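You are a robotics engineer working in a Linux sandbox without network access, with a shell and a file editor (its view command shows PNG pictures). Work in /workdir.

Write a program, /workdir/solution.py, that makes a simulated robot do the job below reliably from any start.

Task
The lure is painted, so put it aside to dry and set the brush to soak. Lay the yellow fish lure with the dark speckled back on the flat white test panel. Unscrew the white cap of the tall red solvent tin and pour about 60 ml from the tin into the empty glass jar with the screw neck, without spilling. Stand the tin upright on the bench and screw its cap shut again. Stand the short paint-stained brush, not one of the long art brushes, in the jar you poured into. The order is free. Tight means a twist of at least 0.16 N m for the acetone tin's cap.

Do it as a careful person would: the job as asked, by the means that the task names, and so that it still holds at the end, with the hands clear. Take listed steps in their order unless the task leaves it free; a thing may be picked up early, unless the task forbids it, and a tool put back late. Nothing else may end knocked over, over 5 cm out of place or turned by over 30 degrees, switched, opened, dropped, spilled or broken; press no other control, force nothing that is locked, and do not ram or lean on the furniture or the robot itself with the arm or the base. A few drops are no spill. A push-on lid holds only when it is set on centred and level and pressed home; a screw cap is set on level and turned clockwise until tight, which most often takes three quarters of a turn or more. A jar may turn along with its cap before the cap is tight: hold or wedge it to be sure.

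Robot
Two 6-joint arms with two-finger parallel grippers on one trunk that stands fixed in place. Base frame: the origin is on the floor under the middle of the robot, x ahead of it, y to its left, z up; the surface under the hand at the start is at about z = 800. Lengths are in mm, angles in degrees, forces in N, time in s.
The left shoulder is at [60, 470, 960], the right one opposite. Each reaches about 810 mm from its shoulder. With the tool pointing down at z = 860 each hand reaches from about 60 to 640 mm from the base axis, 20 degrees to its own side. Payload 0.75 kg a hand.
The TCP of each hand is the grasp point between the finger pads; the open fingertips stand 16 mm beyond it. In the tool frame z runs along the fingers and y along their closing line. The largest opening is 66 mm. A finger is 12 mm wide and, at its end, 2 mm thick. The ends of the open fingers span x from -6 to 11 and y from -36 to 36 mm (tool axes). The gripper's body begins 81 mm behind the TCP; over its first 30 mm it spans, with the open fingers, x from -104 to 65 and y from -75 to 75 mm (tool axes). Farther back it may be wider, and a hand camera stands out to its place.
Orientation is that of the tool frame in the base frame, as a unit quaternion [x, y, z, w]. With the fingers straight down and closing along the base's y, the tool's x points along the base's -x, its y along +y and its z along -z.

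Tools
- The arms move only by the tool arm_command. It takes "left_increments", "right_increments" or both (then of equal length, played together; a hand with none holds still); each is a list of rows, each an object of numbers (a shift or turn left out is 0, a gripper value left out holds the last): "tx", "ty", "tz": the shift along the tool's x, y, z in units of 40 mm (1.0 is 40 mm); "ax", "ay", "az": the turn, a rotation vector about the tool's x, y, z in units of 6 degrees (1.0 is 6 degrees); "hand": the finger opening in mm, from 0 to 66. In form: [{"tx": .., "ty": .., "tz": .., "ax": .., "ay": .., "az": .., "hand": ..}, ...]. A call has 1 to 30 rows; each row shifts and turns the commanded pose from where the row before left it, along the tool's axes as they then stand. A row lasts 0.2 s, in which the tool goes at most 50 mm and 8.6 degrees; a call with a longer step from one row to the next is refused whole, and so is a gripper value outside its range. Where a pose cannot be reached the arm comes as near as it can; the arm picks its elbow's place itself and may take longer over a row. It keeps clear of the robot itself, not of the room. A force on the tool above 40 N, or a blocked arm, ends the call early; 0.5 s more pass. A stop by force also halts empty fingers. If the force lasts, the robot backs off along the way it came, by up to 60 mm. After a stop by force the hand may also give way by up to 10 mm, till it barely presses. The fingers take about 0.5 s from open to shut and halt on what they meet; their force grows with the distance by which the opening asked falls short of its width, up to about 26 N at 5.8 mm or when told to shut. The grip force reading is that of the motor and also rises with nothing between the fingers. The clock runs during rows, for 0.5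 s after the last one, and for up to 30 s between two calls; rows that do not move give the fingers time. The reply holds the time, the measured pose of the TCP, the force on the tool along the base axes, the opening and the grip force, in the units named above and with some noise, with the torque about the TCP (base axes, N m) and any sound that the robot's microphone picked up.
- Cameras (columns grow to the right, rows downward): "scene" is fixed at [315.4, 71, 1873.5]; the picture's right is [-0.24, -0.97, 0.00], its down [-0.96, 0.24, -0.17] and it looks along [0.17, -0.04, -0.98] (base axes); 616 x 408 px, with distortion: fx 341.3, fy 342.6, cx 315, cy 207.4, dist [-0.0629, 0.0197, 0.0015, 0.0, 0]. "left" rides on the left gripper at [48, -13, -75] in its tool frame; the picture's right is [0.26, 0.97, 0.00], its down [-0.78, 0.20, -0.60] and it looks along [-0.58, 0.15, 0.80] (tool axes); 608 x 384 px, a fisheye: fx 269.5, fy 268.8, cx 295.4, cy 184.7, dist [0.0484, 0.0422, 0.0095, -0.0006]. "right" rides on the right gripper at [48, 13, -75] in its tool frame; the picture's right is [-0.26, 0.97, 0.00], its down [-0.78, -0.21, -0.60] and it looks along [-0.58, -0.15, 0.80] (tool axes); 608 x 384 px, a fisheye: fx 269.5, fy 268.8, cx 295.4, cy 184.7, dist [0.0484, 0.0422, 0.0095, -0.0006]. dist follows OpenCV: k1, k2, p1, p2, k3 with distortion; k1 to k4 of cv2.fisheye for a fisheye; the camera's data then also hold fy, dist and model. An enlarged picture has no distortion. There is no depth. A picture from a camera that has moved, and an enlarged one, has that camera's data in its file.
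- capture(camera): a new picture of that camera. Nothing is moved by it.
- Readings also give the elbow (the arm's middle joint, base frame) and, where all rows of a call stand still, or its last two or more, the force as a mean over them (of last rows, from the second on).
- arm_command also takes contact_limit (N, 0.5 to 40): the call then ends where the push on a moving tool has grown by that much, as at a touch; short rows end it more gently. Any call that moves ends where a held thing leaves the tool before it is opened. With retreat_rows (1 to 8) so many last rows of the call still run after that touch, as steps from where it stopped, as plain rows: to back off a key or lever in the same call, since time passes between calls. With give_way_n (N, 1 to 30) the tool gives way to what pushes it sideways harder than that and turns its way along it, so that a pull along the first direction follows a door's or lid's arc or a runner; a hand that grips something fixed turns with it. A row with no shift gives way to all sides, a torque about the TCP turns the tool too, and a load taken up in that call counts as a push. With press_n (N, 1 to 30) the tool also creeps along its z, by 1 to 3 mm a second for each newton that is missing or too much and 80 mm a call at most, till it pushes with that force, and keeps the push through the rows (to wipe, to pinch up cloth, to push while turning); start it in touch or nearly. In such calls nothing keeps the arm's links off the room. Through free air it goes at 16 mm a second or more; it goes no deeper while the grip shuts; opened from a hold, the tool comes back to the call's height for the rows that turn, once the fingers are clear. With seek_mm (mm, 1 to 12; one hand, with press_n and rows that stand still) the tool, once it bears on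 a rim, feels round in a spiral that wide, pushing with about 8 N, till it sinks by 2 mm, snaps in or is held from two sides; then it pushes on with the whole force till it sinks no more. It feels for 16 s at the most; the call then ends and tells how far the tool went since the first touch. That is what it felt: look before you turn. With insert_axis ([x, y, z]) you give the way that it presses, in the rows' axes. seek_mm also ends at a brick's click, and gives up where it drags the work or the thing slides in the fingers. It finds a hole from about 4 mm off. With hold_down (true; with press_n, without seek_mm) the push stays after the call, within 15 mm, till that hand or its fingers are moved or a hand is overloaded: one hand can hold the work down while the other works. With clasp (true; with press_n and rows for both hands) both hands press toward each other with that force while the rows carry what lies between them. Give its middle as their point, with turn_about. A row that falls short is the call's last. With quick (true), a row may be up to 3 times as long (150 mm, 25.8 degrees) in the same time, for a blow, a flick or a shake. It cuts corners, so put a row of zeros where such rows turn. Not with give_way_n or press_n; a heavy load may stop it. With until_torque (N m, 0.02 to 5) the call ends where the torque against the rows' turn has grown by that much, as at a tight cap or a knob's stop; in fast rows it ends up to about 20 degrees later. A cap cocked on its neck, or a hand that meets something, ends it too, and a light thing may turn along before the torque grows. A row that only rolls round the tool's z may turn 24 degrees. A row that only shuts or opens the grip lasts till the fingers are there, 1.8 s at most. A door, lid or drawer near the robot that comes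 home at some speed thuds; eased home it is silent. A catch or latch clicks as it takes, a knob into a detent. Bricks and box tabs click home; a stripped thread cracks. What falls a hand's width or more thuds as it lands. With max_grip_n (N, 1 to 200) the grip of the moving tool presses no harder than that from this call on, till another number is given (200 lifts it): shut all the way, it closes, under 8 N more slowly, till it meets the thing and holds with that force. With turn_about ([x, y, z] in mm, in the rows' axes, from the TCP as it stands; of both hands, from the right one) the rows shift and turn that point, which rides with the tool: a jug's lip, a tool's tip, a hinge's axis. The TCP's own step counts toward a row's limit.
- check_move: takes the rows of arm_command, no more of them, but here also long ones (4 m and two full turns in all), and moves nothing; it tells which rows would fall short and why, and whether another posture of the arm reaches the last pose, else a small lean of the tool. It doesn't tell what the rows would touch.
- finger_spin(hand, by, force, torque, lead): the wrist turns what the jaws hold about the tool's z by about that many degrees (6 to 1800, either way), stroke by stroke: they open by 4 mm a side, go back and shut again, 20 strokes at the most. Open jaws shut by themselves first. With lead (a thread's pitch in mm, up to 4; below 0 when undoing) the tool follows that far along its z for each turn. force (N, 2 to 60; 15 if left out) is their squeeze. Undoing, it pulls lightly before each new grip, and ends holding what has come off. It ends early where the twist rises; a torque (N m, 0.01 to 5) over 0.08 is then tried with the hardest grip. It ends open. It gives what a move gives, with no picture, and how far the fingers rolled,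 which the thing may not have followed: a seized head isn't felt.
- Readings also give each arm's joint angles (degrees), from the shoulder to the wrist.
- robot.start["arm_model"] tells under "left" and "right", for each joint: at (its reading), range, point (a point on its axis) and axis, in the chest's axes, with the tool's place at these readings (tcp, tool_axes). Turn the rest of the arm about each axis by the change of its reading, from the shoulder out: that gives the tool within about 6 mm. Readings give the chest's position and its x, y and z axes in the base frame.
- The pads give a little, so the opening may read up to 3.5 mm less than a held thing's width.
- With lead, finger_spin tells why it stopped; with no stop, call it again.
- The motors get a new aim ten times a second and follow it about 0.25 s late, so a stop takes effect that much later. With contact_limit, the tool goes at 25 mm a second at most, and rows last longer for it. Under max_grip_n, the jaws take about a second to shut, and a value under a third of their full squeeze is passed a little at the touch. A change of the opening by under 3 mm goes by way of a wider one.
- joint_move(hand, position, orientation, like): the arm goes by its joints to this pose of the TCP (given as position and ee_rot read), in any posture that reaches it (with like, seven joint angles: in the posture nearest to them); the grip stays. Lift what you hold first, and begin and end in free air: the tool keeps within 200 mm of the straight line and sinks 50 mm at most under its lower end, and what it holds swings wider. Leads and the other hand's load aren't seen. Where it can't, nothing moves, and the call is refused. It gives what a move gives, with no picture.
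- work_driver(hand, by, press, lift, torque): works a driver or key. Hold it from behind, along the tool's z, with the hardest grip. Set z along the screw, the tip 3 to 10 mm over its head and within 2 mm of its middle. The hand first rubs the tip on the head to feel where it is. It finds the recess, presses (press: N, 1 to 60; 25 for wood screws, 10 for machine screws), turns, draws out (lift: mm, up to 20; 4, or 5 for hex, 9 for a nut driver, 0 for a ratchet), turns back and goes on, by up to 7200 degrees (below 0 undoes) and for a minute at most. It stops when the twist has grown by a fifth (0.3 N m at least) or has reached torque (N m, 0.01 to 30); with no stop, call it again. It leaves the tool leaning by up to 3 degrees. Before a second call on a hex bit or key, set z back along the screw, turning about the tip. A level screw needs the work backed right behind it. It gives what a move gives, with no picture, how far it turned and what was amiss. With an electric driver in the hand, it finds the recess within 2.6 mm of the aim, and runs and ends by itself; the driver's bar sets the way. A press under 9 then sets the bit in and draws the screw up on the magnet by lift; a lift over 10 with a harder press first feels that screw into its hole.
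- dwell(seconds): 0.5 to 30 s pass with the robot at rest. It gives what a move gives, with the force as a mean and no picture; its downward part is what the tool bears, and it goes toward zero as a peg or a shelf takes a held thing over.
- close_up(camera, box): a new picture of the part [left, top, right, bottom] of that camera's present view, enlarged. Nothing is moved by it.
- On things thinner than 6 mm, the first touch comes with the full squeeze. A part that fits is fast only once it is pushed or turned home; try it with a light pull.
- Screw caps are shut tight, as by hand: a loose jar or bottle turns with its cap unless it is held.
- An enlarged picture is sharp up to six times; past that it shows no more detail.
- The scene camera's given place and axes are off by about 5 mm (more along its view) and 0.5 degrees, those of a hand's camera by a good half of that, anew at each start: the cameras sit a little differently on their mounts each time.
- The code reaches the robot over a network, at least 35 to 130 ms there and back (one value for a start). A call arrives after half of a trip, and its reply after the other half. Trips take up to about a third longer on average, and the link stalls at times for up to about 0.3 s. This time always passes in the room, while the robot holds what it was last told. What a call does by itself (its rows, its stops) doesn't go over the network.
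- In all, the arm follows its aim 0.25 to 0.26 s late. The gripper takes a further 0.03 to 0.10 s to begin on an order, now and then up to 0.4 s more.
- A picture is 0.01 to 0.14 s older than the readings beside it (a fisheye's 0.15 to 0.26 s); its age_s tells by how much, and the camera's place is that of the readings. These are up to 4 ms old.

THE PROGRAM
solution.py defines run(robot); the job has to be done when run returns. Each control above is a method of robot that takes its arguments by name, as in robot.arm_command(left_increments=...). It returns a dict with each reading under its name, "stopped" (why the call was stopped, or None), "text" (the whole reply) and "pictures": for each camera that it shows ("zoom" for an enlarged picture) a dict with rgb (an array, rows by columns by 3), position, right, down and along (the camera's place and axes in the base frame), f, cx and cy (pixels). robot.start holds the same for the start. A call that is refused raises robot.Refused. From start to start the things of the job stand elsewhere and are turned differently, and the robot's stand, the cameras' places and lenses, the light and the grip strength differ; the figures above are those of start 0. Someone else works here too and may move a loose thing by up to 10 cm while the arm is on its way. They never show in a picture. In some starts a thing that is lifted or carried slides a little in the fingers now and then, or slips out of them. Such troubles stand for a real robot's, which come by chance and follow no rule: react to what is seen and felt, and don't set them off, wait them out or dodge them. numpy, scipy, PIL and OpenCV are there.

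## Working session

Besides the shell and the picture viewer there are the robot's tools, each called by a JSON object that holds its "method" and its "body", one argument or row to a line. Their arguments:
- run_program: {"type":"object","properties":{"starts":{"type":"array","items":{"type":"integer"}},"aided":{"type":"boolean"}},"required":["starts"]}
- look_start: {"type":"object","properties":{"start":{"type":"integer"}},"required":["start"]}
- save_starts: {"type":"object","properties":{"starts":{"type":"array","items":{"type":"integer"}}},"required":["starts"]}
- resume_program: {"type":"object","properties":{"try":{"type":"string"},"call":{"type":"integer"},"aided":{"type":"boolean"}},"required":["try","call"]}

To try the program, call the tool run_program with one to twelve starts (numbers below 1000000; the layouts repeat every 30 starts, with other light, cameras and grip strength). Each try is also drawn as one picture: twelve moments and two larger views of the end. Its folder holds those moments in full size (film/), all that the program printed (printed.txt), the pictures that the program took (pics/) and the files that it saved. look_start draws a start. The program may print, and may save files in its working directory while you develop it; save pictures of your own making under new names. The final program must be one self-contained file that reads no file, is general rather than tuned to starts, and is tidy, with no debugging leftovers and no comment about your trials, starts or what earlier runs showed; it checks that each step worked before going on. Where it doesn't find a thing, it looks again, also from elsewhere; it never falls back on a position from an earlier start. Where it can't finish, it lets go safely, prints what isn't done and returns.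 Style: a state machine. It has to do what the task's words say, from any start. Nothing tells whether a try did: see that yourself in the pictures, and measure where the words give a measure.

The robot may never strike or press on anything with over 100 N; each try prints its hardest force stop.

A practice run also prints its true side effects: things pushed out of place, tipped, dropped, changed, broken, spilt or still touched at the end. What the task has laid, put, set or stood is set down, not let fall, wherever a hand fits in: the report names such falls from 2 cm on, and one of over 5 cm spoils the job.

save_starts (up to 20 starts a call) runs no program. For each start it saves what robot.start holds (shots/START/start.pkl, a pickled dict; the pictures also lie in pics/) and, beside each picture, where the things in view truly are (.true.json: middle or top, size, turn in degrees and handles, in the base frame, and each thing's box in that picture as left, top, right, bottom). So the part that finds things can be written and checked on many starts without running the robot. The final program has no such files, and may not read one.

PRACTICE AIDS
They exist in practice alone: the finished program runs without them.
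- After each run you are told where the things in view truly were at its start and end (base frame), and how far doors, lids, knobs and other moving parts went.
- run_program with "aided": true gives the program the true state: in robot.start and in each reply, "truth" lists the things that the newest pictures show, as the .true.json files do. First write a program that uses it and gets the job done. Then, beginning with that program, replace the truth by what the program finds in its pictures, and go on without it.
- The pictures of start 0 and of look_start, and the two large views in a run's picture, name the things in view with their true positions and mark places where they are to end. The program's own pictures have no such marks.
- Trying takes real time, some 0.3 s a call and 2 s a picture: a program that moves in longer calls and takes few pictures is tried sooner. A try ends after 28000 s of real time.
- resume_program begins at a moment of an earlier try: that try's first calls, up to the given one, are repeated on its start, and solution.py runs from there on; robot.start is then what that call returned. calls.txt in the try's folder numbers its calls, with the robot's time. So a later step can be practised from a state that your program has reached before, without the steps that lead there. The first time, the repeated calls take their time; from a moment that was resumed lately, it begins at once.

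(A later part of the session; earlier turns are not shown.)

```bash
cd /workdir && cat src/20_arm.py src/30_space.py
```

```text
# ---------------------------------------------------------------- arms and cameras

class Link:
    """The robot, with its newest readings."""

    def __init__(self, robot):
        self.robot, self.readings, self.arms = robot, robot.start, []

    def call(self, name, **arguments):
        try:
            reply = getattr(self.robot, name)(**arguments)
        except self.robot.Refused as refusal:
            raise Trouble(f"{name} was refused: {refusal}") from refusal
        if "t" in reply:
            self.readings = reply
        if reply.get("stopped"):
            for arm in self.arms:
                arm.resync()
        return reply


class Arm:
    """One arm, commanded in true poses: it allows for zero errors, sag and friction."""

    def __init__(self, link, rig, side):
        self.link, self.rig, self.side, self.chain = link, rig, side, rig.chains[side]
        self.drift = np.zeros(6)    # the way each joint last moved, -1 to 1
        self.bias = np.zeros(6)     # lag that the friction model leaves unexplained
        self.held = None            # the name of the thing in the hand
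        self.hold = pose()          # its pose in the tool frame
        self.firm = 0.0             # the least opening at which it can still be there
        self.resync()
        link.arms.append(self)

    def reading(self, name):
        return self.link.readings[f"{self.side}_{name}"]

    @property
    def width(self):
        return self.reading("grip_width")

    @property
    def q(self):
        return np.delete(np.array(self.reading("joint angles"), float), 2)

    @property
    def read(self):
        return pose(self.reading("position"), Rotation.from_quat(self.reading("ee_rot")).as_matrix())

    @property
    def T(self):
        """The true pose of the tool."""
        return self.rig.tool(self.side, self.q, self.read)

    def holding(self):
        return bool(self.held) and self.width > self.firm

    def forward(self, q):
        return self.chain.forward(q + self.rig.offsets(self.side))

    def facing(self, point):
        return bearing(point - self.chain.shoulder)

    def solve(self, T, near=None):
        """The joint readings at which the tool truly has this pose."""
        q = self.chain.solve(T, near)
        return None if q is None else q - self.rig.offsets(self.side)

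    def order(self, q, drift):
        """The joint angles to ask for, so that joints that move this way come to rest at q."""
        elbow, wrist, T = self.chain.frames(q)
        out = unit(at_height(wrist - self.chain.shoulder, 0))
        r_elbow, r_wrist, r_tool = (np.array([elbow, wrist, T[:3, 3]]) - self.chain.shoulder) @ out
        load = 2.0 if self.held == "tin" else 0.0
        shoulder = 0.0035 * r_wrist + 0.002 * r_tool + 0.0006 * load * r_tool
        forearm = 0.0003 * load * (r_tool - r_elbow)
        sag = np.array([0, 0.585 * shoulder - 0.14, 0.25 + forearm, 0, 0.0012 * (r_tool - r_wrist), 0])
        friction = np.array([0.22, 0.415 * shoulder + 0.02, 0.38, 0.25, 0.3, 0.28])
        return q - sag + friction * drift - self.bias

    def resync(self):
        """After a stop, the robot's commanded pose is near the measured one."""
        self.goal, self.command, self.anchored = self.q, self.read, False

    def jump(self, q):
        """Goes to a posture by the joints."""
        turned = q - self.q
        self.bias = np.zeros(6)
        self.drift = np.clip(self.drift + turned / 0.3, -1, 1)
        order = self.order(q, self.drift)
        T = self.chain.forward(order)
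        reply = self.link.call("joint_move", hand=self.side, position=T[:3, 3].tolist(),
                               orientation=Rotation.from_matrix(T[:3, :3]).as_quat().tolist(),
                               like=np.insert(order, 2, 0).tolist())
        self.rig.moved(self.side, turned)
        if reply["stopped"]:
            raise Trouble(f"the {self.side} arm was {reply['stopped']}")
        self.goal, self.command, self.anchored = q, T, True

    def rows(self, rows, **options):
        """Plays any number of rows; gives why they were stopped, or None."""
        for first in range(0, len(rows), 30):
            increments = {f"{self.side}_increments": rows[first:first + 30]}
            stopped = self.link.call("arm_command", **increments, **options)["stopped"]
            if stopped:
                return stopped
        if "press_n" in options:
            self.resync()
        return None

    def follow(self, postures, rest=0):
        """Passes through postures, one a row, and rests for some rows."""
        rows, begin = [], self.goal
        for index, q in enumerate(postures):
            drift = np.clip(self.drift + (q - self.goal) / 0.12, -1, 1)
            self.bias = self.bias * (drift * self.drift >= 0)
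            orders = [self.order(q, drift)]
            if index == 0 and abs(drift - self.drift).max() > 1:
                orders.insert(0, self.order(self.goal, 0.85 * drift + 0.15 * self.drift))
            for order in orders:
                origin, target = self.command, self.chain.forward(order)
                distance, turn = gap(origin, target)
                count = int(max(distance / 48, turn / 8.4)) + 1
                for i in range(count):
                    T = between(origin, target, (i + 1) / count)
                    step = untwist(inverse(self.command) @ T) / [40, 40, 40, 6, 6, 6]
                    rows.append(dict(zip(("tx", "ty", "tz", "ax", "ay", "az"), step.tolist())))
                    self.command = T
            self.goal, self.drift = q, drift
        rows += [{"tx": 0.0}] * rest
        self.rig.moved(self.side, self.goal - begin)
        stopped = self.rows(rows)
        if stopped:
            raise Trouble(f"the {self.side} arm was {stopped}")

    def roll(self, by, step, lead=0.0, **options):
        """Turns the tool about its z by step degrees a row, going lead mm along it for each turn."""
        count = int(abs(by) / step) + 1
        self.command = self.command @ twist([0, 0, lead * by / 360, 0, 0, by])
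        self.goal = self.solve(self.forward(self.goal) @ twist([0, 0, lead * by / 360, 0, 0, 0]), self.goal)
        self.goal[5] += self.chain.sign * by
        return self.rows([{"az": by / count / 6, "tz": lead * by / 360 / count / 40}] * count, **options)

    def line(self, poses, step, turn, begin=None):
        """Postures along straight lines through poses; None if the arm can't follow them."""
        q = self.goal if begin is None else begin
        A, postures = self.forward(q), []
        for B in poses:
            distance, turned = gap(A, B)
            count = int(max(distance / step, turned / turn)) + 1
            for i in range(count):
                last, q = q, self.solve(between(A, B, (i + 1) / count), q)
                if q is None or abs(q - last).max() > 45:
                    return None
                postures.append(q)
            A = B
        return postures

    def move(self, *poses, speed=100.0, spin=35.0, rest=0):
        """Goes through poses in straight lines, at speed mm/s and spin degrees/s at most."""
        postures = self.line(poses, 0.2 * speed, 0.2 * spin)
        if postures is None:
            raise Trouble(f"the {self.side} arm can't follow its line")
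        self.follow(postures, rest)

    def nudge(self, T):
        """A short step to T that allows for the lag that the joints show now."""
        q = self.solve(T, self.goal)
        if q is None:
            raise Trouble(f"the {self.side} arm can't reach")
        way = np.sign(q - self.q) * (abs(q - self.q) > [0.1, 0.1, 0.1, 0.2, 0.2, 0.5])
        self.drift = np.where(way, way, self.drift)
        self.bias = self.bias + self.order(self.q, self.drift) - self.chain.solve(self.command, self.q)
        self.bias = np.where(way * self.bias > 0.15, way * 0.15, np.clip(self.bias, -2, 2))
        self.goal = self.q
        self.follow(np.linspace(self.q, np.where(way, q, self.q), 3))

    def settle(self, T, within=2.0, tries=3):
        """Corrects by the readings till the tool rests at T."""
        for _ in range(tries):
            if gap(self.T, T)[0] > within:
                self.nudge(T)

    def sink(self, T, speed=70.0):
        """Comes down to T from above, correcting on the way."""
        self.move(shifted(T, 9 * UP), speed=speed)
        self.nudge(T)

    def touch(self, step, depth):
        """Goes down in steps, by depth at most, till the tool stays behind or meets a force."""
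        begin, height, force = self.forward(self.goal), self.T[2, 3], self.reading("contact_force")[2]
        for down in np.arange(step, depth, step):
            try:
                self.move(shifted(begin, -down * UP))
            except Trouble:
                return
            behind = self.T[2, 3] - height + down
            if behind > 4 or (behind > 0.7 and self.reading("contact_force")[2] > force + 10):
                return

    def ease(self, lean=0.0):
        """Stops pushing and stays; ready to follow upward (lean 1) or downward (-1)."""
        rising = np.sign(self.solve(shifted(self.T, 5 * UP), self.q) - self.solve(self.T, self.q))
        self.goal, self.bias, self.drift = self.q, np.zeros(6), lean * rising * [0, 1, 1, 0, 0, 0]
        if not self.anchored:
            with suppress(Trouble):
                return self.jump(self.q)
        self.follow([self.goal])

    def grip(self, opening, force=200):
        """Sets the fingers; gives the opening that they come to."""
        self.rows([{"hand": float(opening)}, {"tx": 0.0}], max_grip_n=force)
        return self.width


class Eyes:
    """Takes pictures and gives them their true camera poses."""

    def __init__(self, link, rig, arms):
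        self.link, self.rig, self.arms = link, rig, arms
        self.latest = {name: View(picture) for name, picture in link.readings["pictures"].items()}

    def place(self, camera, view):
        view.T = self.rig.camera(camera, self.arms[camera].q if camera in self.arms else None, view)
        return view

    def look(self, camera, learn=True):
        view = self.place(camera, View(self.link.call("capture", camera=camera)["pictures"][camera]))
        view.marks = self.rig.learn(camera, self.arms[camera].q, view) if learn and camera in self.arms else 0
        self.latest[camera] = view
        return view

    def zoom(self, camera, points):
        """An enlarged picture of points, from where the camera last looked; None if out of view."""
        whole = self.place(camera, self.latest[camera])
        pixels = whole.project(np.reshape(points, (-1, 3)))
        size = np.array(whole.rgb.shape[1::-1])
        low, high = np.clip(pixels.min(0), 0, size), np.clip(pixels.max(0) + 1, 0, size)
        if (high - low).min() < 12:
            return None
        reply = self.link.call("close_up", camera=camera, box=np.r_[low, high].astype(int).tolist())
        return self.place(camera, View(reply["pictures"]["zoom"]))
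# ---------------------------------------------------------------- room to move

POSTS = {   # things on the bench as upright cylinders: x, y, radius, height
    "lure": [[-62, 0, 24, 25], [-25, 2, 25, 25], [10, 2, 24, 25], [45, 0, 18, 22], [72, 0, 16, 20]],
    "panel": [[x, y, 26, 4] for x in (-30, 30) for y in (-18, 18)],
    "brush": [[x, 0, 12, 7] for x in range(-48, 49, 24)],
    "tin": [[0, 0, 26, 148], [0, 0, 16, 175]],
    "jar": [[0, 0, 36, 82], [0, 0, 31, 100]],
    "cup": [[0, 0, 23, 42]],
}
BALLS = {   # things in a hand as balls: x, y, z, radius
    "lure": [[-76, -2, 10, 12], [-50, 0, 10, 17], [-15, 2, 10, 21], [20, 0, 10, 17], [50, 0, 10, 12], [78, 0, 10, 10]],
    "brush": [[x, 0, 3, 6] for x in range(-54, 55, 18)],
    "tin": [[0, 0, z, 28] for z in (16, 45, 75, 100, 128)] + [[0, 0, 160, 17]],
    "cap": [[0, 0, -10, 18]],
}
FINGER = np.array([[2, 2, 11, 5], [2, 4, -3, 8], [1, 8, -22, 12], [0, 12, -45, 18], [0, 12, -68, 24]])
GRIPPER = [[0, y, -100, 30] for y in (-52, -18, 18, 52)] + [[-86, 0, -118, 36], [0, 0, -145, 38]]


def placed(T, balls):
    balls = np.array(balls, float)
    return np.column_stack([apply(T, balls[:, :3]), balls[:, 3]])


def apart(balls, others):
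    return (norm(balls[:, None, :3] - others[:, :3]) - balls[:, 3:] - others[:, 3]).min()


def cheapest(options, what):
    """Of pairs of a cost and a choice, the best choice."""
    cost, choice = min(options, key=lambda option: option[0], default=(np.inf, None))
    if cost == np.inf:
        raise Trouble(f"there is no way to {what}")
    return choice


class Space:
    """Knows where things stand, and finds ways past them."""

    def __init__(self, arms):
        self.arms, self.things = arms, {}

    def clearance(self, balls, ignore=()):
        least = np.inf
        for name, T in self.things.items():
            if name not in ignore:
                posts = np.array(POSTS[name.split()[0]], float)
                side = norm(balls[:, None, :2] - posts[:, :2] @ T[:2, :2].T - T[:2, 3]) - posts[:, 2]
                over = balls[:, 2:3] - BENCH - posts[:, 3]
                distance = np.where((side > 0) & (over > 0), np.hypot(side, over), np.maximum(side, over))
                least = min(least, (distance - balls[:, 3:]).min())
        return least

    @staticmethod
    def body(arm, q, opening=None, load=None):
        """Balls round the hand and forearm, and balls round the fingers and their load."""
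        elbow, wrist, T = arm.chain.frames(q + arm.rig.offsets(arm.side))
        forearm = np.column_stack([np.linspace(wrist, elbow, 6), np.full(6, 42)])
        hand = placed(T, GRIPPER + [[50, 13 * arm.chain.sign, -85, 21]])
        finger = FINGER + [0, (arm.width if opening is None else opening) / 2, 0, 0]
        ends = [placed(T, finger), placed(T, finger * [1, -1, 1, 1])]
        name, hold = load or (arm.held, arm.hold)
        if name:
            ends.append(placed(T @ hold, BALLS[name]))
        return np.vstack([hand, forearm]), np.vstack(ends)

    def room(self, arm, q, ignore=(), opening=None, load=None):
        """The least distance to the things, and that of the hand's body to the bench."""
        hand, ends = self.body(arm, q, opening, load)
        return min(self.clearance(hand), self.clearance(ends, ignore), (hand[:, 2] - hand[:, 3]).min() - BENCH)

    def strain(self, arm, poses, **hand):
        """How awkward or tight these poses are; infinite if one of them can't be taken."""
        q, worst = None, 0.0
        for T in poses:
            last, q = q, arm.solve(T, q)
            if not arm.chain.easy(q) or (last is not None and abs(q - last).max() > 120):
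                return np.inf
            room = self.room(arm, q, **hand)
            if room < 5:
                return np.inf
            lacks = np.maximum([25 - room, 25 - abs(q[4]), 0.7 * (65 - q[2]), q[2] - 148, 0.2 * (abs(q[5]) - 150)], 0)
            worst = max(worst, (lacks ** 2).sum() / 10)
        return worst

    def margins(self, arm, postures):
        """The room along a way, with the bench and the other arm."""
        other = next(a for a in self.arms.values() if a is not arm)
        obstacle = np.vstack(self.body(other, other.q))
        rooms = []
        for q in postures:
            balls = np.vstack(self.body(arm, q))
            rooms.append(min(self.clearance(balls), apart(balls, obstacle), (balls[:, 2] - balls[:, 3]).min() - BENCH))
        return np.array(rooms)

    def go(self, arm, q):
        """Takes the arm to a posture by its joints, over what is in the way."""
        def way(first, second):
            stops = [arm.goal, arm.goal - [0, first, 0, 0, 0, 0], q - [0, second, 0, 0, 0, 0], q]
            postures = []
            for a, b in zip(stops, stops[1:]):
                fine = [arm.forward(c) for c in np.linspace(a, b, 9)]
                distance, turn = 8 * np.max([gap(A, B) for A, B in zip(fine, fine[1:])], 0)
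                count = np.ceil(max(distance / (30 if arm.held else 44), turn / 8, abs(b - a).max() / 12))
                postures += list(np.linspace(a, b, int(count) + 1)[1:])
            return postures or [q]

        needed = min(30, self.margins(arm, [arm.goal, q]).min() - 3)
        for lifts in [(0, 0), (8, 0), (0, 8), (8, 8), (18, 8), (8, 18), (18, 18), (30, 18), (18, 30), (40, 40)]:
            postures = way(*lifts)
            if self.margins(arm, postures).min() >= needed:
                arm.bias = np.zeros(6)
                arm.follow(postures, rest=1)
                if not arm.anchored or abs(arm.q - q).max() > 6:
                    arm.jump(q)
                    arm.follow([], rest=1)
                return
        raise Trouble(f"the {arm.side} arm finds no way")

    def carry(self, arm, T, low):
        """Takes the load to the tool pose T without tipping it, at the tool height low or above."""
        for lift in (0, 45, 105):
            poses = [pose(at_height(end[:3, 3], max(low + lift, end[2, 3])), end) for end in (arm.T, T)]
            postures = arm.line(poses + [T], 20, 6)
            if postures and min(self.room(arm, q) for q in postures) >= min(12, self.room(arm, arm.q) - 3,
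                                                                            self.room(arm, postures[-1]) - 3):
                arm.bias = np.zeros(6)
                arm.follow(postures, rest=1)
                return
        raise Trouble(f"the {arm.side} arm finds no way for its load")
```

```bash
cd /workdir && sed -n 1,300p src/40_job.py
```

```text
# ---------------------------------------------------------------- the job

SEARCHED = (190, -540), (800, 580)      # the part of the bench that the hands can reach
EXTENT = {"lure": 90, "panel": 65, "brush": 60, "tin": 45, "jar": 40}
TOP = {"lure": 10, "panel": 4, "brush": 3, "tin": 175, "jar": 100}
FOUND = 0.55                            # least score of a thing that counts as seen
WOUND = 166.0                           # how far the wrist rolls either way
THREAD = 3.7                            # pitch of the cap's thread
PORTION = 60.0                          # ml to pour


def square(centre, half, *heights):
    return np.array([[centre[0] + x, centre[1] + y, z] for x in (-half, half) for y in (-half, half) for z in heights])


def flat(point, yaw, z=BENCH):
    return pose(at_height(point, z), rot([0, 0, yaw]))


def backed(T, by):
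    """The tool pose drawn back level, away from where the fingers point."""
    return shifted(T, -by * unit(at_height(T[:3, 2], 0)))


def pouring(jar, yaw, tilt):
    """The tin's pose, tipped to the right of the heading yaw, with its lip just over the jar's middle."""
    s, c = np.sin(np.radians(tilt)), np.cos(np.radians(tilt))
    height = 110 + 26 * c + 13 * s + max(0, 36 - 26 * s + 13 * c) * c / s
    axes = rot([0, 0, yaw]) @ rot([tilt, 0, 0])
    return pose(jar + 2 * heading(yaw - 90) + height * UP - axes @ [0, -12, 172], axes)


class Bench:
    """What every step needs: the arms, the cameras and the places of the things."""

    def __init__(self, robot):
        self.link = Link(robot)
        chest = np.array(robot.start["chest position"])
        self.rig = Rig({side: Chain(robot.start["arm_model"][side], chest) for side in ("left", "right")})
        arms = {side: Arm(self.link, self.rig, side) for side in ("left", "right")}
        self.left, self.right = arms["left"], arms["right"]
        self.eyes, self.space = Eyes(self.link, self.rig, arms), Space(arms)
        self.things = self.space.things
        self.overview = None

    def park(self, arm):
        """Takes the arm out of the scene camera's view."""
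        q = arm.solve(pose([230, -560 * arm.chain.sign, 1110], aim(0, 90)))
        q[5] = np.clip(arm.q[5], -WOUND, WOUND)
        if abs(arm.q - q).max() > 8:
            self.space.go(arm, q)

    def withdraw(self, arm):
        """Parks an arm whose hand should be empty, going up first."""
        arm.held = None
        if arm.width < 10:
            arm.grip(20)
        if arm.T[2, 3] < BENCH + 60:
            arm.grip(min(66, arm.width + 16))
            arm.move(shifted(arm.T, 70 * UP))
        self.park(arm)

    def survey(self):
        """Enlarged pictures of the whole work area from the scene camera."""
        views = [self.eyes.look("scene")]
        for y in (-400, -130, 140, 410):
            views.append(self.eyes.zoom("scene", square([640, y], 140, BENCH)))
            views.append(self.eyes.zoom("scene", square([360, y], 145, BENCH, BENCH + 140 * (abs(y) < 200))))
        return [view for view in views if view]

    def take_stock(self, views):
        self.overview = Sight(*(self.eyes.place("scene", view) for view in views))
        held = self.left.held, self.right.held
        for name in EXTENT:
            matches = [] if name in held else self.overview.search(name, *SEARCHED)
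            if matches and matches[0].whole > FOUND:
                self.things[name] = matches[0].T
        for index, match in enumerate(self.overview.search("cup", *SEARCHED, count=6)):
            if match.whole > FOUND:
                self.things[f"cup {index}"] = match.T

    def sights(self, name):
        """Ever wider looks for a thing: where it was, all over the bench, then with the hand cameras."""
        if name in self.things:
            centre = self.things[name][:2, 3]
            for reach in (25, 120):
                view = self.eyes.zoom("scene", square(centre, EXTENT[name] + reach, BENCH + TOP[name]))
                if view:
                    yield Sight(view), centre - reach, centre + reach
        yield Sight(*self.survey()), *SEARCHED
        for arm in (self.left, self.right):
            if arm.held != "tin":
                for x, y in ((380, 250), (400, 50)):
                    point = [x, -y * arm.chain.sign, 1070]
                    self.space.go(arm, arm.solve(pose(point, aim(arm.facing(point), 85))))
                    yield Sight(self.eyes.look(arm.side)), *SEARCHED
                self.park(arm)

    def locate(self, name):
        for sight, low, high in self.sights(name):
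            matches = sight.search(name, low, high, count=4)
            if matches and matches[0].whole > FOUND:
                self.things[name] = matches[0].T
                return matches[0].T
        raise Trouble(f"the {name} is nowhere to be seen")

    def confirm(self, name, view, whole=-1.0, part=0.7):
        """Checks in a picture that the thing is still in its place, and refines its pose."""
        look, turn = LOOKS[name]
        spans = [12, 12, 0, 0, 0, 6 * bool(turn)]
        match = view and Sight(view).fit(look, self.things[name], spans, steps=13)
        if not match or match.whole < whole or match.part < part:
            raise Trouble(f"the {name} is not where it was")
        self.things[name] = match.T
        return match.T

    def clasp(self, arm, name, T, least, most):
        """Shuts the hand on the thing at the pose T and checks the width."""
        if not least < arm.grip(0) < most:
            raise Trouble(f"the {arm.side} hand has not got the {name}")
        arm.held, arm.hold, arm.firm = name, inverse(arm.T) @ T, least
        self.things.pop(name, None)

    def check_hold(self, arm):
        if not arm.holding():
            raise Trouble(f"the {arm.side} hand has lost the {arm.held}")

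    def release(self, arm, opening):
        name, T = arm.held, arm.T @ arm.hold
        arm.ease()
        arm.grip(opening)
        arm.held = None
        if name in POSTS:
            self.things[name] = flat(T[:3, 3], bearing(T[:3, 0]))

    def calibrate(self):
        for arm in (self.left, self.right):
            self.park(arm)
        views = self.survey()
        self.rig.map = BenchMap(views)
        self.take_stock(views)
        for arm in (self.left, self.right):
            matched = 0
            for y, z, yaw, pitch, roll in [(250, 1050, 0, 85, 0), (100, 1070, -35, 50, -100), (100, 1070, 35, 50, 100),
                                           (100, 1070, 0, 60, 160), (50, 1090, 0, 25, 90)]:
                point = [400, -y * arm.chain.sign, z]
                self.space.go(arm, arm.solve(pose(point, aim(arm.facing(point) + yaw, pitch, roll))))
                matched += self.eyes.look(arm.side).marks > 0
            self.park(arm)
            if matched < 3:
                raise Trouble(f"the {arm.side} camera's pictures do not match the bench")
        self.take_stock(views)
        return "pick_lure"


class LureSteps(Bench):
    """The left hand lays the lure on the panel."""

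    def lure_places(self, hold):
        """Tool poses that lay the lure's centre of mass on the panel's middle, with their costs."""
        panel = self.things["panel"]
        for turn in range(0, 360, 12):
            T = panel @ twist([0, 0, 4, 0, 0, turn]) @ pose([8, 0, 0]) @ inverse(hold)
            cost = self.space.strain(self.left, [shifted(T, 70 * UP), T], ignore=("lure", "panel"),
                                     opening=60, load=("lure", hold))
            yield cost + 8 * np.sin(np.radians(turn)) ** 2, T

    def lure_grips(self, lure):
        for pitch in (90, 78, 66, 54, 44):
            for yaw, roll in ((0, 0), (180, 0), (0, 180), (180, 180))[:2 if pitch == 90 else 4]:
                axes = aim(yaw, pitch, roll)
                grip = pose([-13, 2, 9] - 10 * axes[:, 2], axes)
                T = lure @ grip
                cost = self.space.strain(self.left, [shifted(T, 100 * UP), T], ignore=("lure", "panel"), opening=64)
                if cost < np.inf:
                    placing = min(option[0] for option in self.lure_places(inverse(grip)))
                    yield cost + placing + (90 - pitch) / 4, grip

    def pick_lure(self):
        arm = self.left
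        self.withdraw(arm)
        lure = self.locate("lure")
        with suppress(Trouble):
            if "panel" in self.things and norm(apply(inverse(self.things["panel"]) @ lure, [-8, 0, 0])) < 22:
                self.confirm("panel", self.eyes.zoom("scene", square(lure[:3, 3], 90, BENCH)), part=0.85)
                self.done.add("lure")
                return "take_tin"
        self.locate("panel")
        grip = cheapest(self.lure_grips(lure), "pick up the lure")
        arm.grip(64)
        self.space.go(arm, arm.solve(shifted(lure @ grip, 100 * UP)))
        lure = self.confirm("lure", self.eyes.look("left"), part=0.8)
        arm.sink(shifted(lure @ grip, 22 * UP))
        arm.move(lure @ grip, speed=50)
        self.clasp(arm, "lure", lure, 30, 46)
        arm.move(shifted(arm.T, 70 * UP), speed=70)
        return "lay_lure"

    def lay_lure(self):
        arm = self.left
        self.check_hold(arm)
        T = cheapest(self.lure_places(arm.hold), "lay down the lure")
        self.space.go(arm, arm.solve(shifted(T, 70 * UP)))
        self.eyes.look("left")
        arm.sink(shifted(T, 12 * UP))
        arm.move(shifted(T, -1.5 * UP), speed=30)
        self.release(arm, 58)
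        arm.move(shifted(T, 70 * UP), speed=70)
        return "pick_lure"


class TinSteps(Bench):
    """The right hand holds and pours the tin; the left hand works the cap and watches the level."""

    def over_cap(self, top, wrist):
        """The left arm's posture straight over a point, with its wrist rolled that far."""
        q = self.left.solve(pose(top, aim(self.left.facing(top), 90)))
        if q is None:
            raise Trouble("the left hand can't reach the cap")
        return np.r_[q[:5], wrist]

    def cap_strain(self, foot):
        axes = aim(self.left.facing(foot), 90)
        return self.space.strain(self.left, [pose(foot + z * UP, axes) for z in (235, 174)], ignore=("tin",))

    def tin_grips(self, foot, pitch, height):
        """Tool poses that hold the tin standing at foot, with their costs."""
        for turn in range(-60, 61, 10):
            T = pose(foot + height * UP, aim(self.right.facing(foot) + turn, pitch))
            poses = [backed(T, 85), backed(T, 40), T]
            yield self.space.strain(self.right, poses, ignore=("tin",), opening=66) + turn ** 2 / 100, T

    def cluttered(self, foot):
        """The share of the surroundings of a point that did not look like the bare bench."""
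        bench = np.median(self.overview.sample(grid(np.arange(330, 480, 10), np.arange(-400, 400, 20), BENCH))[0], (0, 1))
        offsets = np.linspace(-40, 40, 9)
        colours = self.overview.sample(grid(foot[0] + offsets, foot[1] + offsets, BENCH))[0] - bench
        return np.mean((abs(colours @ BLUE) > 0.2) | (abs(colours @ RED) > 0.12) | (colours @ BRIGHT < -0.7))

    def work_spots(self):
        """Tool poses that stand the held tin where both hands can work on it, with their costs."""
        arm = self.right
        here = (arm.T @ arm.hold)[:3, 3]
        spots = [(foot, 200 * self.cluttered(foot))
                 for foot in grid(np.arange(300, 441, 20), np.arange(0, 241, 20), BENCH).reshape(-1, 3)]
        for foot, cost in spots + [(foot, 0) for foot in self.stands]:
            cost += self.cap_strain(foot) + norm(foot - here) / 50
            if cost < np.inf:
                T = flat(foot, arm.facing(foot)) @ inverse(arm.hold)
                level = pose(foot + 85 * UP, aim(arm.facing(foot), 8))
                cost += self.space.strain(arm, [T], opening=66)
                cost += self.space.strain(arm, [backed(level, 85), backed(level, 40), level], opening=66, load=(None, None))
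                yield cost, T

    def stand_tin(self):
        """Carries the tin to a work spot and presses it lightly onto the bench."""
        arm = self.right
        T = cheapest(self.work_spots(), "stand the tin")
        self.space.carry(arm, shifted(T, 18 * UP), T[2, 3] + 22)
        arm.nudge(shifted(T, 8 * UP))
        arm.touch(3, 22)
        self.stands = [(T @ arm.hold)[:3, 3]]

    def leave_tin(self):
        arm = self.right
        if arm.held == "tin":
            self.release(arm, 66)
        if "tin" in self.things and norm((self.things["tin"] - arm.T)[:2, 3]) < 70 and arm.T[2, 3] < BENCH + 180:
            arm.grip(66)
            arm.move(backed(arm.T, 80), speed=60)
        self.withdraw(arm)

    def tin_from_side(self, tin, spans):
        """Matches the tin's outline and label in a picture of the right camera."""
        view = self.eyes.look("right")
        eye = apply(inverse(tin), view.eye)
        label, outward = circle(26, 132, 14, -55, 110)
        look = np.vstack([flanks(26, range(84, 126, 6), norm(eye[:2]), 3 * RED), flanks(26, range(30, 70, 8), norm(eye[:2])),
                          edge(label, UP, 3 * RED)])
        look[:, :4] = look[:, :4] @ rot([0, 0, bearing(eye)]).T
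        return Sight(view).fit(look, tin, spans, steps=13)

    def take_tin(self):
        arm = self.right
        self.withdraw(self.left)
        self.leave_tin()
        self.locate("jar")
        foot = self.locate("tin")[:3, 3]
        options = [(cost, (T, True)) for cost, T in self.tin_grips(foot, 8, 85)]
        options += [(cost + 45, (T, False)) for cost, T in self.tin_grips(foot, 45, 122)]
        T, level = cheapest(options, "take hold of the tin")
        tin = flat(foot, bearing(T[:3, 2]))
        grip = inverse(tin) @ T
        arm.grip(66)
        self.space.go(arm, arm.solve(backed(T, 85)))
        match = self.tin_from_side(tin, [12, 15, 0, 0, 0, 0])
        if match.whole < 0.2:
            raise Trouble("the tin is not where it was")
        tin = tin @ pose(untwist(inverse(tin) @ match.T)[:3] * [0.5, 1, 0])
        arm.move(backed(tin @ grip, 50), speed=70)
```

```bash
cd /workdir && sed -n 300,580p src/40_job.py
```

```text
        arm.move(backed(tin @ grip, 50), speed=70)
        arm.settle(backed(tin @ grip, 50), 2)
        arm.move(tin @ grip, speed=50)
        arm.settle(tin @ grip, 1.5)
        self.clasp(arm, "tin", tin, 45, 55)
        arm.hold[1, 3] = 0.0
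        self.stands = [foot]
        if level and self.cap_strain(foot) < 6:
            arm.touch(3, 7)
        else:
            self.stand_tin()
        return "uncap" if level else "take_tin"

    def cap_top(self, near, within):
        """Where the left camera sees the middle of the cap's top."""
        view = self.eyes.look("left")
        match = Sight(view).fit(edge(*circle(15.1, 0, 60)), pose(near), [within, within, 7, 0, 0, 0], (1.5, 1.0, 0.6, 0.4), 13)
        if match.part < 0.5:
            raise Trouble("the cap is not where it should be")
        return match.T[:3, 3]

    def grip_cap(self, wrist, lean):
        """Takes a fresh, centred grip on the cap, with the wrist rolled that far; gives its height."""
        arm = self.left
        top = apply(self.right.T @ self.right.hold, [0, 0, 177])
        if arm.held:
            self.release(arm, 50)
        else:
            arm.grip(50)
        if norm(arm.T[:3, 3] - top) < 20:
            top = arm.T[:3, 3] + 2 * UP
            arm.move(shifted(arm.T, 8 * UP), speed=40)
            arm.roll(arm.chain.sign * (wrist - arm.q[5]), 22)
            arm.follow([], rest=1)
        else:
            self.space.go(arm, self.over_cap(top + 45 * UP, wrist))
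            top = self.cap_top(top, 14)
            arm.move(arm.forward(self.over_cap(top + 7 * UP, wrist)), speed=50, rest=1)
        top = self.cap_top(top, 7)
        arm.settle(arm.forward(self.over_cap(top - UP, wrist)), 2, 5)
        self.clasp(arm, "cap", flat(top, bearing(arm.T[:3, 0]), top[2]), 26, 33)
        arm.ease(lean)
        return top[2]

    def uncap(self):
        arm = self.left
        for stroke in range(5):
            height = self.grip_cap(-WOUND, 0.7)
            self.shut_height = self.shut_height or height
            if arm.roll(-2 * WOUND, 8.4, THREAD):
                continue
            if stroke > 0:
                arm.move(shifted(arm.T, 14 * UP), speed=25)
                if (inverse(self.right.T @ self.right.hold) @ arm.T @ arm.hold)[2, 3] > 187:
                    arm.move(shifted(arm.T, 40 * UP), speed=50)
                    return "pour"
        raise Trouble("the cap does not come off")

    def pour_ways(self, jar):
        arm = self.right
        for turn in range(-60, 61, 6):
            yaw = arm.facing(jar) + turn
            beside = flat(jar + 100 * heading(yaw + 90), yaw, BENCH + 30)
            tins = [beside, between(beside, pouring(jar, yaw, 45), 0.5)] + [pouring(jar, yaw, t) for t in (45, 70, 100)]
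            poses = [T @ inverse(arm.hold) for T in tins]
            yield self.space.strain(arm, poses, ignore=("jar",)) + turn ** 2 / 150, (yaw, poses)

    def lookouts(self, jar, sweep):
        """Poses of the left hand whose camera sees the jar's floor from low down, with their costs."""
        arm = self.left
        bodies = [np.vstack(self.space.body(self.right, self.right.solve(T))) for T in sweep]
        for distance in (240, 300, 360, 420):
            for side in range(54, 150, 8):
                axes = aim(side + 180, 24)
                eye = jar + distance * heading(side) + max(92, 0.27 * distance) * UP
                T = pose(eye - axes @ [48, -13, -75], axes)
                cost = self.space.strain(arm, [T])
                if cost < np.inf and apart(np.vstack(self.space.body(arm, arm.solve(T))), np.vstack(bodies)) > 25:
                    rays = np.vstack([np.column_stack([np.linspace(jar + 30 * heading(side + s), eye, 16), np.zeros(16)])
                                      for s in (-90, 0, 90)])
                    view = min(self.space.clearance(rays, ("jar", "brush", "panel")), apart(rays, np.vstack(bodies[2:])))
                    yield cost + 4 * max(0, 8 - view) + abs(distance - 300) / 30, T

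    def pour(self):
        arm = self.right
        self.park(self.left)
        jar = self.locate("jar")[:3, 3]
        yaw, sweep = cheapest(self.pour_ways(jar), "pour into the jar")
        lookout = cheapest(self.lookouts(jar, sweep), "watch the jar")
        self.space.carry(arm, sweep[0], sweep[0][2, 3])
        self.space.go(self.left, self.left.solve(lookout))
        try:
            jar = self.confirm("jar", self.eyes.zoom("scene", square(jar, 60, BENCH + 100)))[:3, 3]
            self.tip(jar, yaw)
        finally:
            if angle((arm.T @ arm.hold)[:3, 2], UP) > 20:
                arm.move(*(pouring(jar, yaw, tilt) @ inverse(arm.hold) for tilt in (45,)), sweep[0], spin=25)
            self.park(self.left)
            self.stand_tin()
        self.done.add("pour")
        return "seat_cap"

    def tip(self, jar, yaw):
        """Tips the tin step by step, till the jar holds the portion."""
        arm = self.right

        def tool(tilt):
            return pouring(jar, yaw, tilt) @ inverse(arm.hold)

        def glance():
            return Sight(self.eyes.zoom("left", square(jar, 42, BENCH - 12, BENCH + 66)))

        tilt = 45.0
        arm.move(tool(tilt), spin=20, rest=1)
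        self.eyes.look("right")
        arm.settle(tool(tilt), 2)
        self.eyes.look("left")
        gauge = Gauge(glance(), jar)
        last = 0.0
        for _ in range(40):
            if self.poured < 5:
                step = 8.0 if tilt < 60 else 4.0
            else:
                step = np.clip((PORTION - self.poured - 0.5 * (self.poured - last)) / 13, 0, 3)
            tilt += step
            arm.move(tool(tilt), spin=5, rest=5)
            if 66 < tilt < 70:
                self.eyes.zoom("scene", square(jar + 40 * heading(yaw + 90), 100, BENCH + 120))
            last, (self.poured, likeness) = self.poured, gauge.read(glance())
            if self.poured > PORTION - 3 or tilt > 100:
                break
        arm.move(tool(tilt - 10), tool(tilt - 20), spin=15, rest=6)
        gauge.read(glance())

    def seat_cap(self):
        """Sets the held cap onto the neck, down to the start of the thread."""
        arm = self.left
        tin = self.right.T @ self.right.hold
        aside = arm.forward(self.over_cap(apply(tin, [0, 0, 222]), WOUND)) @ pose([-24, 0, 0])
        self.space.go(arm, arm.solve(aside))
        sight = Sight(self.eyes.look("left"))
        fine = (1.5, 1.0, 0.6, 0.4)
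        cap = sight.fit(np.vstack([edge(*circle(15.1, 0, 48)), edge(*circle(15.5, -19, 16, -60, 100))]),
                        arm.T @ arm.hold, [5, 2, 6, 0, 10, 0], fine, trust=0.12)
        neck = sight.fit(np.vstack([edge(*circle(11.5, 172, 36), -2 * BRIGHT), edge(*circle(26, 146, 36))]),
                         flat(tin[:3, 3], 0, tin[2, 3]), [14, 14, 6, 0, 0, 0], fine, 17, trust=0.03)
        mouth = apply(inverse(arm.T) @ cap.T, [0, 0, -19])
        T = arm.forward(self.over_cap(apply(neck.T, [0, 0, 178]), WOUND)) @ pose(-mouth)
        arm.sink(T, 40)
        arm.settle(T, 2, 1)
        arm.move(shifted(T, -18 * UP), speed=15)
        if apply(arm.T, mouth)[2] > neck.T[2, 3] + 167:
            arm.ease()
            arm.rows([{"tx": 0.0}] * 10, press_n=8, seek_mm=4)
        arm.ease(-1.3)
        if apply(arm.T, mouth)[2] > neck.T[2, 3] + 167:
            arm.move(shifted(arm.T, 30 * UP), speed=40)
            raise Trouble("the cap has not found the neck")
        return "tighten"

    def tighten(self):
        """Turns the cap till a fresh grip meets the twist again at once."""
        arm, met = self.left, False
        for stroke in range(7):
            if stroke or not arm.holding():
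                height = self.grip_cap(arm.q[5] if met and arm.q[5] > -100 else WOUND, -1)
            before = arm.q[5]
            stopped = arm.roll(40 if met else before + WOUND, 2 if met else 6, THREAD, until_torque=0.3)
            if met and stopped and "torque" in stopped and before - arm.q[5] < 25:
                break
            met = bool(stopped) and "torque" in stopped
        else:
            raise Trouble("the cap does not come tight")
        self.release(arm, 50)
        arm.move(shifted(arm.T, 50 * UP), speed=60)
        self.park(arm)
        self.leave_tin()
        self.done.add("cap")
        return "pick_brush"


class BrushSteps(Bench):
    """The right hand stands the brush in the jar, bristles down."""

    def brush_places(self, hold):
        arm, jar = self.right, self.things["jar"][:3, 3]
        crook = angle(hold[:3, 0], [0, 0, 1])
        pitch = max(90 - crook, min(20, 106 - crook))
        for turn in range(-75, 76, 15):
            axes = aim(arm.facing(jar) + turn, pitch, 0 if hold[0, 0] > 0 else 180)
            middle, along = axes @ apply(hold, [0, 0, 3]), axes @ hold[:3, 0]
            T = pose(jar + (8 - 58.5 * along[2]) * UP - middle, axes)
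            cost = self.space.strain(arm, [shifted(T, 115 * UP), T], ignore=("jar", "brush"), opening=20, load=("brush", hold))
            yield cost + max(0, 30 - pitch) + turn ** 2 / 500, T

    def brush_grips(self, brush):
        for pitch in (48, 56, 64, 72, 80, 90, 100):
            for roll in (0, 180):
                axes = aim(0, pitch, roll)
                grip = pose([-42, 0, 3] - 13.5 * axes[:, 2] - 2 * axes[:, 0], axes)
                T = brush @ grip
                cost = self.space.strain(self.right, [shifted(T, 70 * UP), T], ignore=("brush",), opening=30)
                if cost < np.inf:
                    yield cost + min(option[0] for option in self.brush_places(inverse(grip))), grip

    def pick_brush(self):
        arm = self.right
        self.withdraw(arm)
        self.locate("jar")
        brush = self.locate("brush")
        grip = cheapest(self.brush_grips(brush), "pick up the brush")
        arm.grip(30)
        self.space.go(arm, arm.solve(shifted(brush @ grip, 70 * UP)))
        brush = self.confirm("brush", self.eyes.look("right"), part=0.5)
        T = brush @ grip
        arm.sink(shifted(T, 4 * UP))
        arm.touch(0.9, 13)
        arm.ease(0.7)
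        self.clasp(arm, "brush", brush, 0.8, 9)
        arm.move(shifted(arm.T, 70 * UP), speed=60)
        return "soak_brush"

    def soak_brush(self):
        arm = self.right
        if not arm.holding():
            return "pick_brush"
        T = cheapest(self.brush_places(arm.hold), "bring the brush to the jar")
        self.space.go(arm, arm.solve(shifted(T, 115 * UP)))
        self.eyes.look("right")
        self.eyes.zoom("scene", square(self.things["jar"][:3, 3], 60, BENCH + 100))
        arm.settle(shifted(T, 115 * UP), 3)
        arm.move(T, speed=50)
        arm.grip(18)
        arm.held = None
        arm.move(shifted(backed(T, 25), 20 * UP), shifted(backed(T, 30), 80 * UP), speed=50)
        self.park(arm)
        self.eyes.zoom("scene", square(self.things["jar"][:3, 3], 60, BENCH, BENCH + 100))
        self.done.add("brush")
        return "finish"


class Job(LureSteps, TinSteps, BrushSteps):
    """The state machine. A state gives the next one; if it fails, the table says where to go on."""

    # state: tries, the state that begins a new try, the state after the last try
    ON_TROUBLE = {
        "calibrate": (2, "calibrate", "finish"),
        "pick_lure": (4, "pick_lure", "take_tin"),
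        "lay_lure": (3, "pick_lure", "take_tin"),
        "take_tin": (3, "take_tin", "finish"),
        "uncap": (1, "uncap", "finish"),
        "pour": (1, "pour", "finish"),
        "seat_cap": (2, "seat_cap", "finish"),
        "tighten": (1, "tighten", "finish"),
        "pick_brush": (4, "pick_brush", "finish"),
        "soak_brush": (3, "pick_brush", "finish"),
    }

    def __init__(self, robot):
        super().__init__(robot)
        self.done, self.stands, self.poured, self.shut_height = set(), [], 0.0, None

    def work(self, state="calibrate"):
        failures = Counter()
        while state != "finish":
            try:
                state = self.step(state)
            except Trouble as trouble:
                print(f"{state}: {trouble}"[:100])
                failures[state] += 1
                tries, again, instead = self.ON_TROUBLE[state]
                state = again if failures[state] < tries else instead

    def step(self, state):
        return getattr(self, state)()


def run(robot):
    Job(robot).work()
```

```bash
cd /workdir && ls dev runs | head -100; cat dev/use.py dev/build.py dev/sm.py dev/ed.py; cat dev/harness.py 2>/dev/null
```

```text
dev:
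__pycache__
base.py
build.py
common.py
data.py
ed.py
exp.py
fit1.py
fric.py
fric2.py
fric3.py
fric4.py
fric5.py
fv.py
gshape.py
harness.py
lev0.py
lev1.py
lev2.py
ln.sh
mont.py
plan0.py
reg0.py
reg1.py
reg_004_start10.pkl
reg_004_start2.pkl
reg_004_start3.pkl
sm.py
sol.py
st.sh
t1.py
t2.py
t3.py
t4.py
t5.py
t6.py
use.py

runs:
003_start1
004_start10
004_start2
004_start3
005_start4
005_start5
006_start16
006_start17
006_start23
007_start17
008_start17
009_start17
010_start17
011_start17
012_start17
013_start30
013_start31
013_start32
013_start33
013_start34
013_start35
013_start36
013_start37
013_start38
013_start39
013_start40
013_start41
014_start17
015_start17
016_start3
017_start12
017_start3
017_start5
017_start8
018_start3
019_start5
020_start5
021_start0
021_start1
021_start10
021_start11
021_start12
021_start2
021_start3
021_start4
021_start6
021_start7
021_start8
021_start9
"""writes solution.py as a harness call: python3 dev/use.py [play arguments]"""
import sys,os
os.system('python3 /workdir/dev/build.py')
open('/workdir/solution.py','w').write("import sys; sys.path.insert(0,'/workdir/dev')\nfrom harness import play\ndef run(robot): play(robot%s)\n"%''.join(','+a for a in sys.argv[1:]))
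import glob,sys
src='\n\n'.join(open(f).read() for f in sorted(glob.glob('/workdir/src/*.py')))
open('/workdir/dev/sol.py','w').write(src)
if 'final' in sys.argv: open('/workdir/solution.py','w').write(src)
"""sm.py NNN [starts]: a short summary of each try of a batch"""
import sys,glob,re,numpy as np
for d in sorted(glob.glob('/workdir/runs/%s_start*'%sys.argv[1]),key=lambda s:int(s.split('start')[-1])):
    k=d.split('start')[-1]
    if sys.argv[2:] and k not in sys.argv[2:]: continue
    s=open(d+'/out.txt').read(); T={}; ev=[]; E={}
    for l in s.split('\n'):
        for m in re.finditer(r' (lure|panel|tin|cap|jar|brush)\[([-\d,]+)\](e\[([-\d,]+)\])?',l):
            n=m[1]; v=np.array(m[2].split(','),int)
            if n in T and not m[3] and n!='cap' and np.linalg.norm(v[:3]-T[n][:3])>(12 if n!='jar' else 1.5): ev.append('%s MOVED %s %s'%(l.split()[0],n,(v-T[n]).tolist()))
            if m[3]:
                e=np.array(m[4].split(','),int)
                if n in E and np.linalg.norm(e-E[n])>6: ev.append('%s SLID %s %s t%d'%(l.split()[0],n,(e-E[n]).tolist(),v[4]))
                E[n]=e
            else: E.pop(n,None)
            T[n]=v
        if l.startswith(('TROUBLE','CRASH','REFUSED')): ev.append(l[:105])
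        if 'force on the tool' in l and not l.startswith('TROUBLE'): ev.append('%s FORCE %s %s'%(l.split()[0],l.split()[2],re.search(r'at (\d+) N',l)[1]))
    g=[(round(float(a)),round(float(b))) for a,b in re.findall(r'GAUGE \[([-\d.]+), [-\d.]+\] tilt ([\d.]+)',s) if float(a)>0]
    end=re.search(r'END (.*)',s)
    print(k,'done',len(re.findall("'",end[1]))//2 if end else 'running','ml',' '.join('%d@%d'%x for x in g[-7:]),'| lure',(T['lure'][:3]-T['panel'][:3]).tolist(),'cap',(T['cap'][:3]-T['tin'][:3]).tolist(),'tilt',T['tin'][4],'brush',(T['brush'][:3]-T['jar'][:3]).tolist(),T['brush'][4])
    for x in ev[:14]: print('    ',x)
class Ed:
    def __init__(s,f): s.f='/workdir/'+f; s.s=open(s.f).read()
    def __enter__(s): return s
    def __exit__(s,t,*a):
        if t is None: open(s.f,'w').write(s.s)
    def rep(s,a,b):
        assert s.s.count(a)==1,(s.s.count(a),a); s.s=s.s.replace(a,b)
    def span(s,a,b,new):
        i=s.s.index(a); j=s.s.index(b,i) if b else len(s.s); s.s=s.s[:i]+new+s.s[j:]
"""Runs dev/sol.py with logging: out.txt (trace), log.pkl (calls), sNNN_state.pkl (job snapshots), views.pkl"""
import sys; sys.path.insert(0,'/workdir/dev')
import sol, pickle, time, traceback, inspect
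from sol import *
np.set_printoptions(precision=1,suppress=True,linewidth=220)
NAMES={'lure':'yellow zander lure','panel':'white test panel','tin':'acetone tin','cap':"acetone tin's cap",'jar':'waste paint jar','brush':'stained paint brush'}
MID={'lure':10,'panel':2,'tin':86,'cap':-9.5,'jar':50,'brush':3}
G=dict(job=None,n=0,truth={},live=False)
def say(*a):
    if G['live']:
        with open('out.txt','a') as f: print(*a,file=f)
def caller(k=2): return '/'.join(f.function for f in inspect.stack(0)[k:k+5][::-1] if f.function not in('call','play','follow','rows','step','work','run','wrap','go_','<genexpr>'))
class Log:
    def __init__(s,robot): s.r=robot; s.start=robot.start; s.Refused=robot.Refused; s.f=open('log.pkl','wb'); say('0',s.see(robot.start))
    def see(s,r):
        out=''
        for t in r.get('truth',[]):
            for k,v in NAMES.items():
                if t['name']==v:
                    new=[*t['centre'],t['yaw'],t['tilt']]
                    if new!=G['truth'].get(k):
                        out+=' %s%s'%(k,[int(x) for x in new])
                        for A in (G['job'].left,G['job'].right) if G['job'] else ():
                            if A.held==k: out+='e%s'%(np.array(t['centre'])-apply(A.T@A.hold,[0,0,MID[k]])).round().astype(int).tolist()
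                    G['truth'][k]=new
        return out.replace(', ',',')
    def __getattr__(s,n):
        def call(**k):
            try: r=getattr(s.r,n)(**k)
            except s.Refused as e: say('REFUSED',n,caller(),e); raise
            G['n']+=1; J=G['job']
            pickle.dump((n,k,{a:b for a,b in r.items() if a!='pictures'},G['n']),s.f); s.f.flush()
            if 't' in r:
                J.link.readings=r; A=J.left if 'left_increments' in k or k.get('hand')=='left' else J.right
                say('  %d %.0f %s %s p%s e%.1f q%s w%.1f F%.0f/%.0f M%.2f/%.2f%s %s'%(G['n'],r['t'],caller(),A.side[0],A.T[:3,3],gap(A.T,A.forward(A.goal))[0],A.q.round().astype(int),A.width,norm(A.reading('contact_force')),A.reading('contact_force')[2],J.left.reading('moment')[2],J.right.reading('moment')[2],s.see(r),' '.join(str(b).replace('; the commanded pose is now the measured one','').replace('stopped in ','') for a,b in r.items() if 'sound' in a or 'heard' in a or (a=='stopped' and b))))
            else:
                m=s.see(r)
                if m: say('  %d'%G['n'],n,m)
            return r
        return call
def hook(cls,name,after):
    f=getattr(cls,name)
    def wrap(self,*a,**k):
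        r=f(self,*a,**k); after(self,r,*a,**k); return r
    setattr(cls,name,wrap)
def keep(self,v,camera,*a,**k):
    if v is None or not G['live']: return
    J=G['job']; who=caller(3)
    if hasattr(v,'marks') and camera!='scene': say('  %d look'%G['n'],who,camera,'marks',v.marks)
    with open('views.pkl','ab') as f: pickle.dump(dict(n=G['n'],who=who,camera=camera,view=v,truth=dict(G['truth']),things=dict(J.things),t=J.link.readings['t'],arms={A.side:dict(T=A.T,hold=A.hold.copy(),held=A.held,q=A.q,w=A.width) for A in (J.left,J.right)}),f)
def fitted(self,m,look,T,*a,**k):
    who=caller(3)
    if G['live'] and 'search' not in who:
        say('    fit',who,'%.2f %.2f'%m[1:],m.T[:3,3],'d',untwist(inverse(T)@m.T))
        with open('fits.pkl','ab') as f: pickle.dump(dict(n=G['n'],who=who,look=look,T=T,m=m,view=self.layers[-1][0]),f)
def searched(self,ms,name,*a,**k):
    if ms: say('    search',name,['%.2f'%m.whole for m in ms[:4]],ms[0].T[:2,3],'%.0f'%bearing(ms[0].T[:3,0]),'err',ms[0].T[:2,3]-G['truth'][name][:2] if name in G['truth'] else '')
def gauged(self,r,*a,**k):
    if G['live']: R=G['job'].right; say('    GAUGE',np.round(r,2).tolist(),'tilt %.1f'%angle((R.T@R.hold)[:3,2],UP))
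hook(Eyes,'look',keep); hook(Eyes,'zoom',keep); hook(Sight,'fit',fitted); hook(Sight,'search',searched); hook(Gauge,'read',gauged)
_step=Job.step
class Stop(BaseException): pass
def step(self,state):
    rb=self.link.robot; self.link.robot=None
    if G.get('snap',True) and state!='calibrate':
        big=self.overview,self.rig.map
        if G.get('big') is not self.overview: pickle.dump(big,open('big.pkl','wb')); G['big']=self.overview
        self.overview=self.rig.map=None; pickle.dump((self,G['truth']),open('s%03d_%s.pkl'%(G['n'],state),'wb')); self.overview,self.rig.map=big
    self.link.robot=rb
    say('STATE',state,'call',G['n'],'t',self.link.readings['t'],'cpu %.0f'%time.process_time())
    if state==G.get('until'): raise Stop
    try: return _step(self,state)
    except Trouble as e: say('TROUBLE',state,e); raise
Job.step=step
def play(robot,snapshot=None,until=None,state=None,fn=None,n=None):
    G['live']=True; G['until']=until; log=Log(robot)
    try:
        if snapshot:
            d,f=snapshot.split('/'); job,G['truth']=pickle.load(open('/workdir/runs/%s.pkl'%snapshot,'rb')); job.overview,job.rig.map=pickle.load(open('/workdir/runs/%s/big.pkl'%d,'rb'))
            job.link.robot=log; G['n']=int(f[1:4]); G['job']=job
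            if 't' in robot.start: job.link.readings=robot.start
            if n: G['n']=n; job.left.resync(); job.right.resync()
            if fn: fn(job)
            else: job.work(state or f[5:])
        else:
            G['job']=Job(log); G['job'].work()
        say('END',G['job'].done,'call',G['n'])
    except Stop: pass
    except Exception: say('CRASH',traceback.format_exc()); print('CRASH')
```

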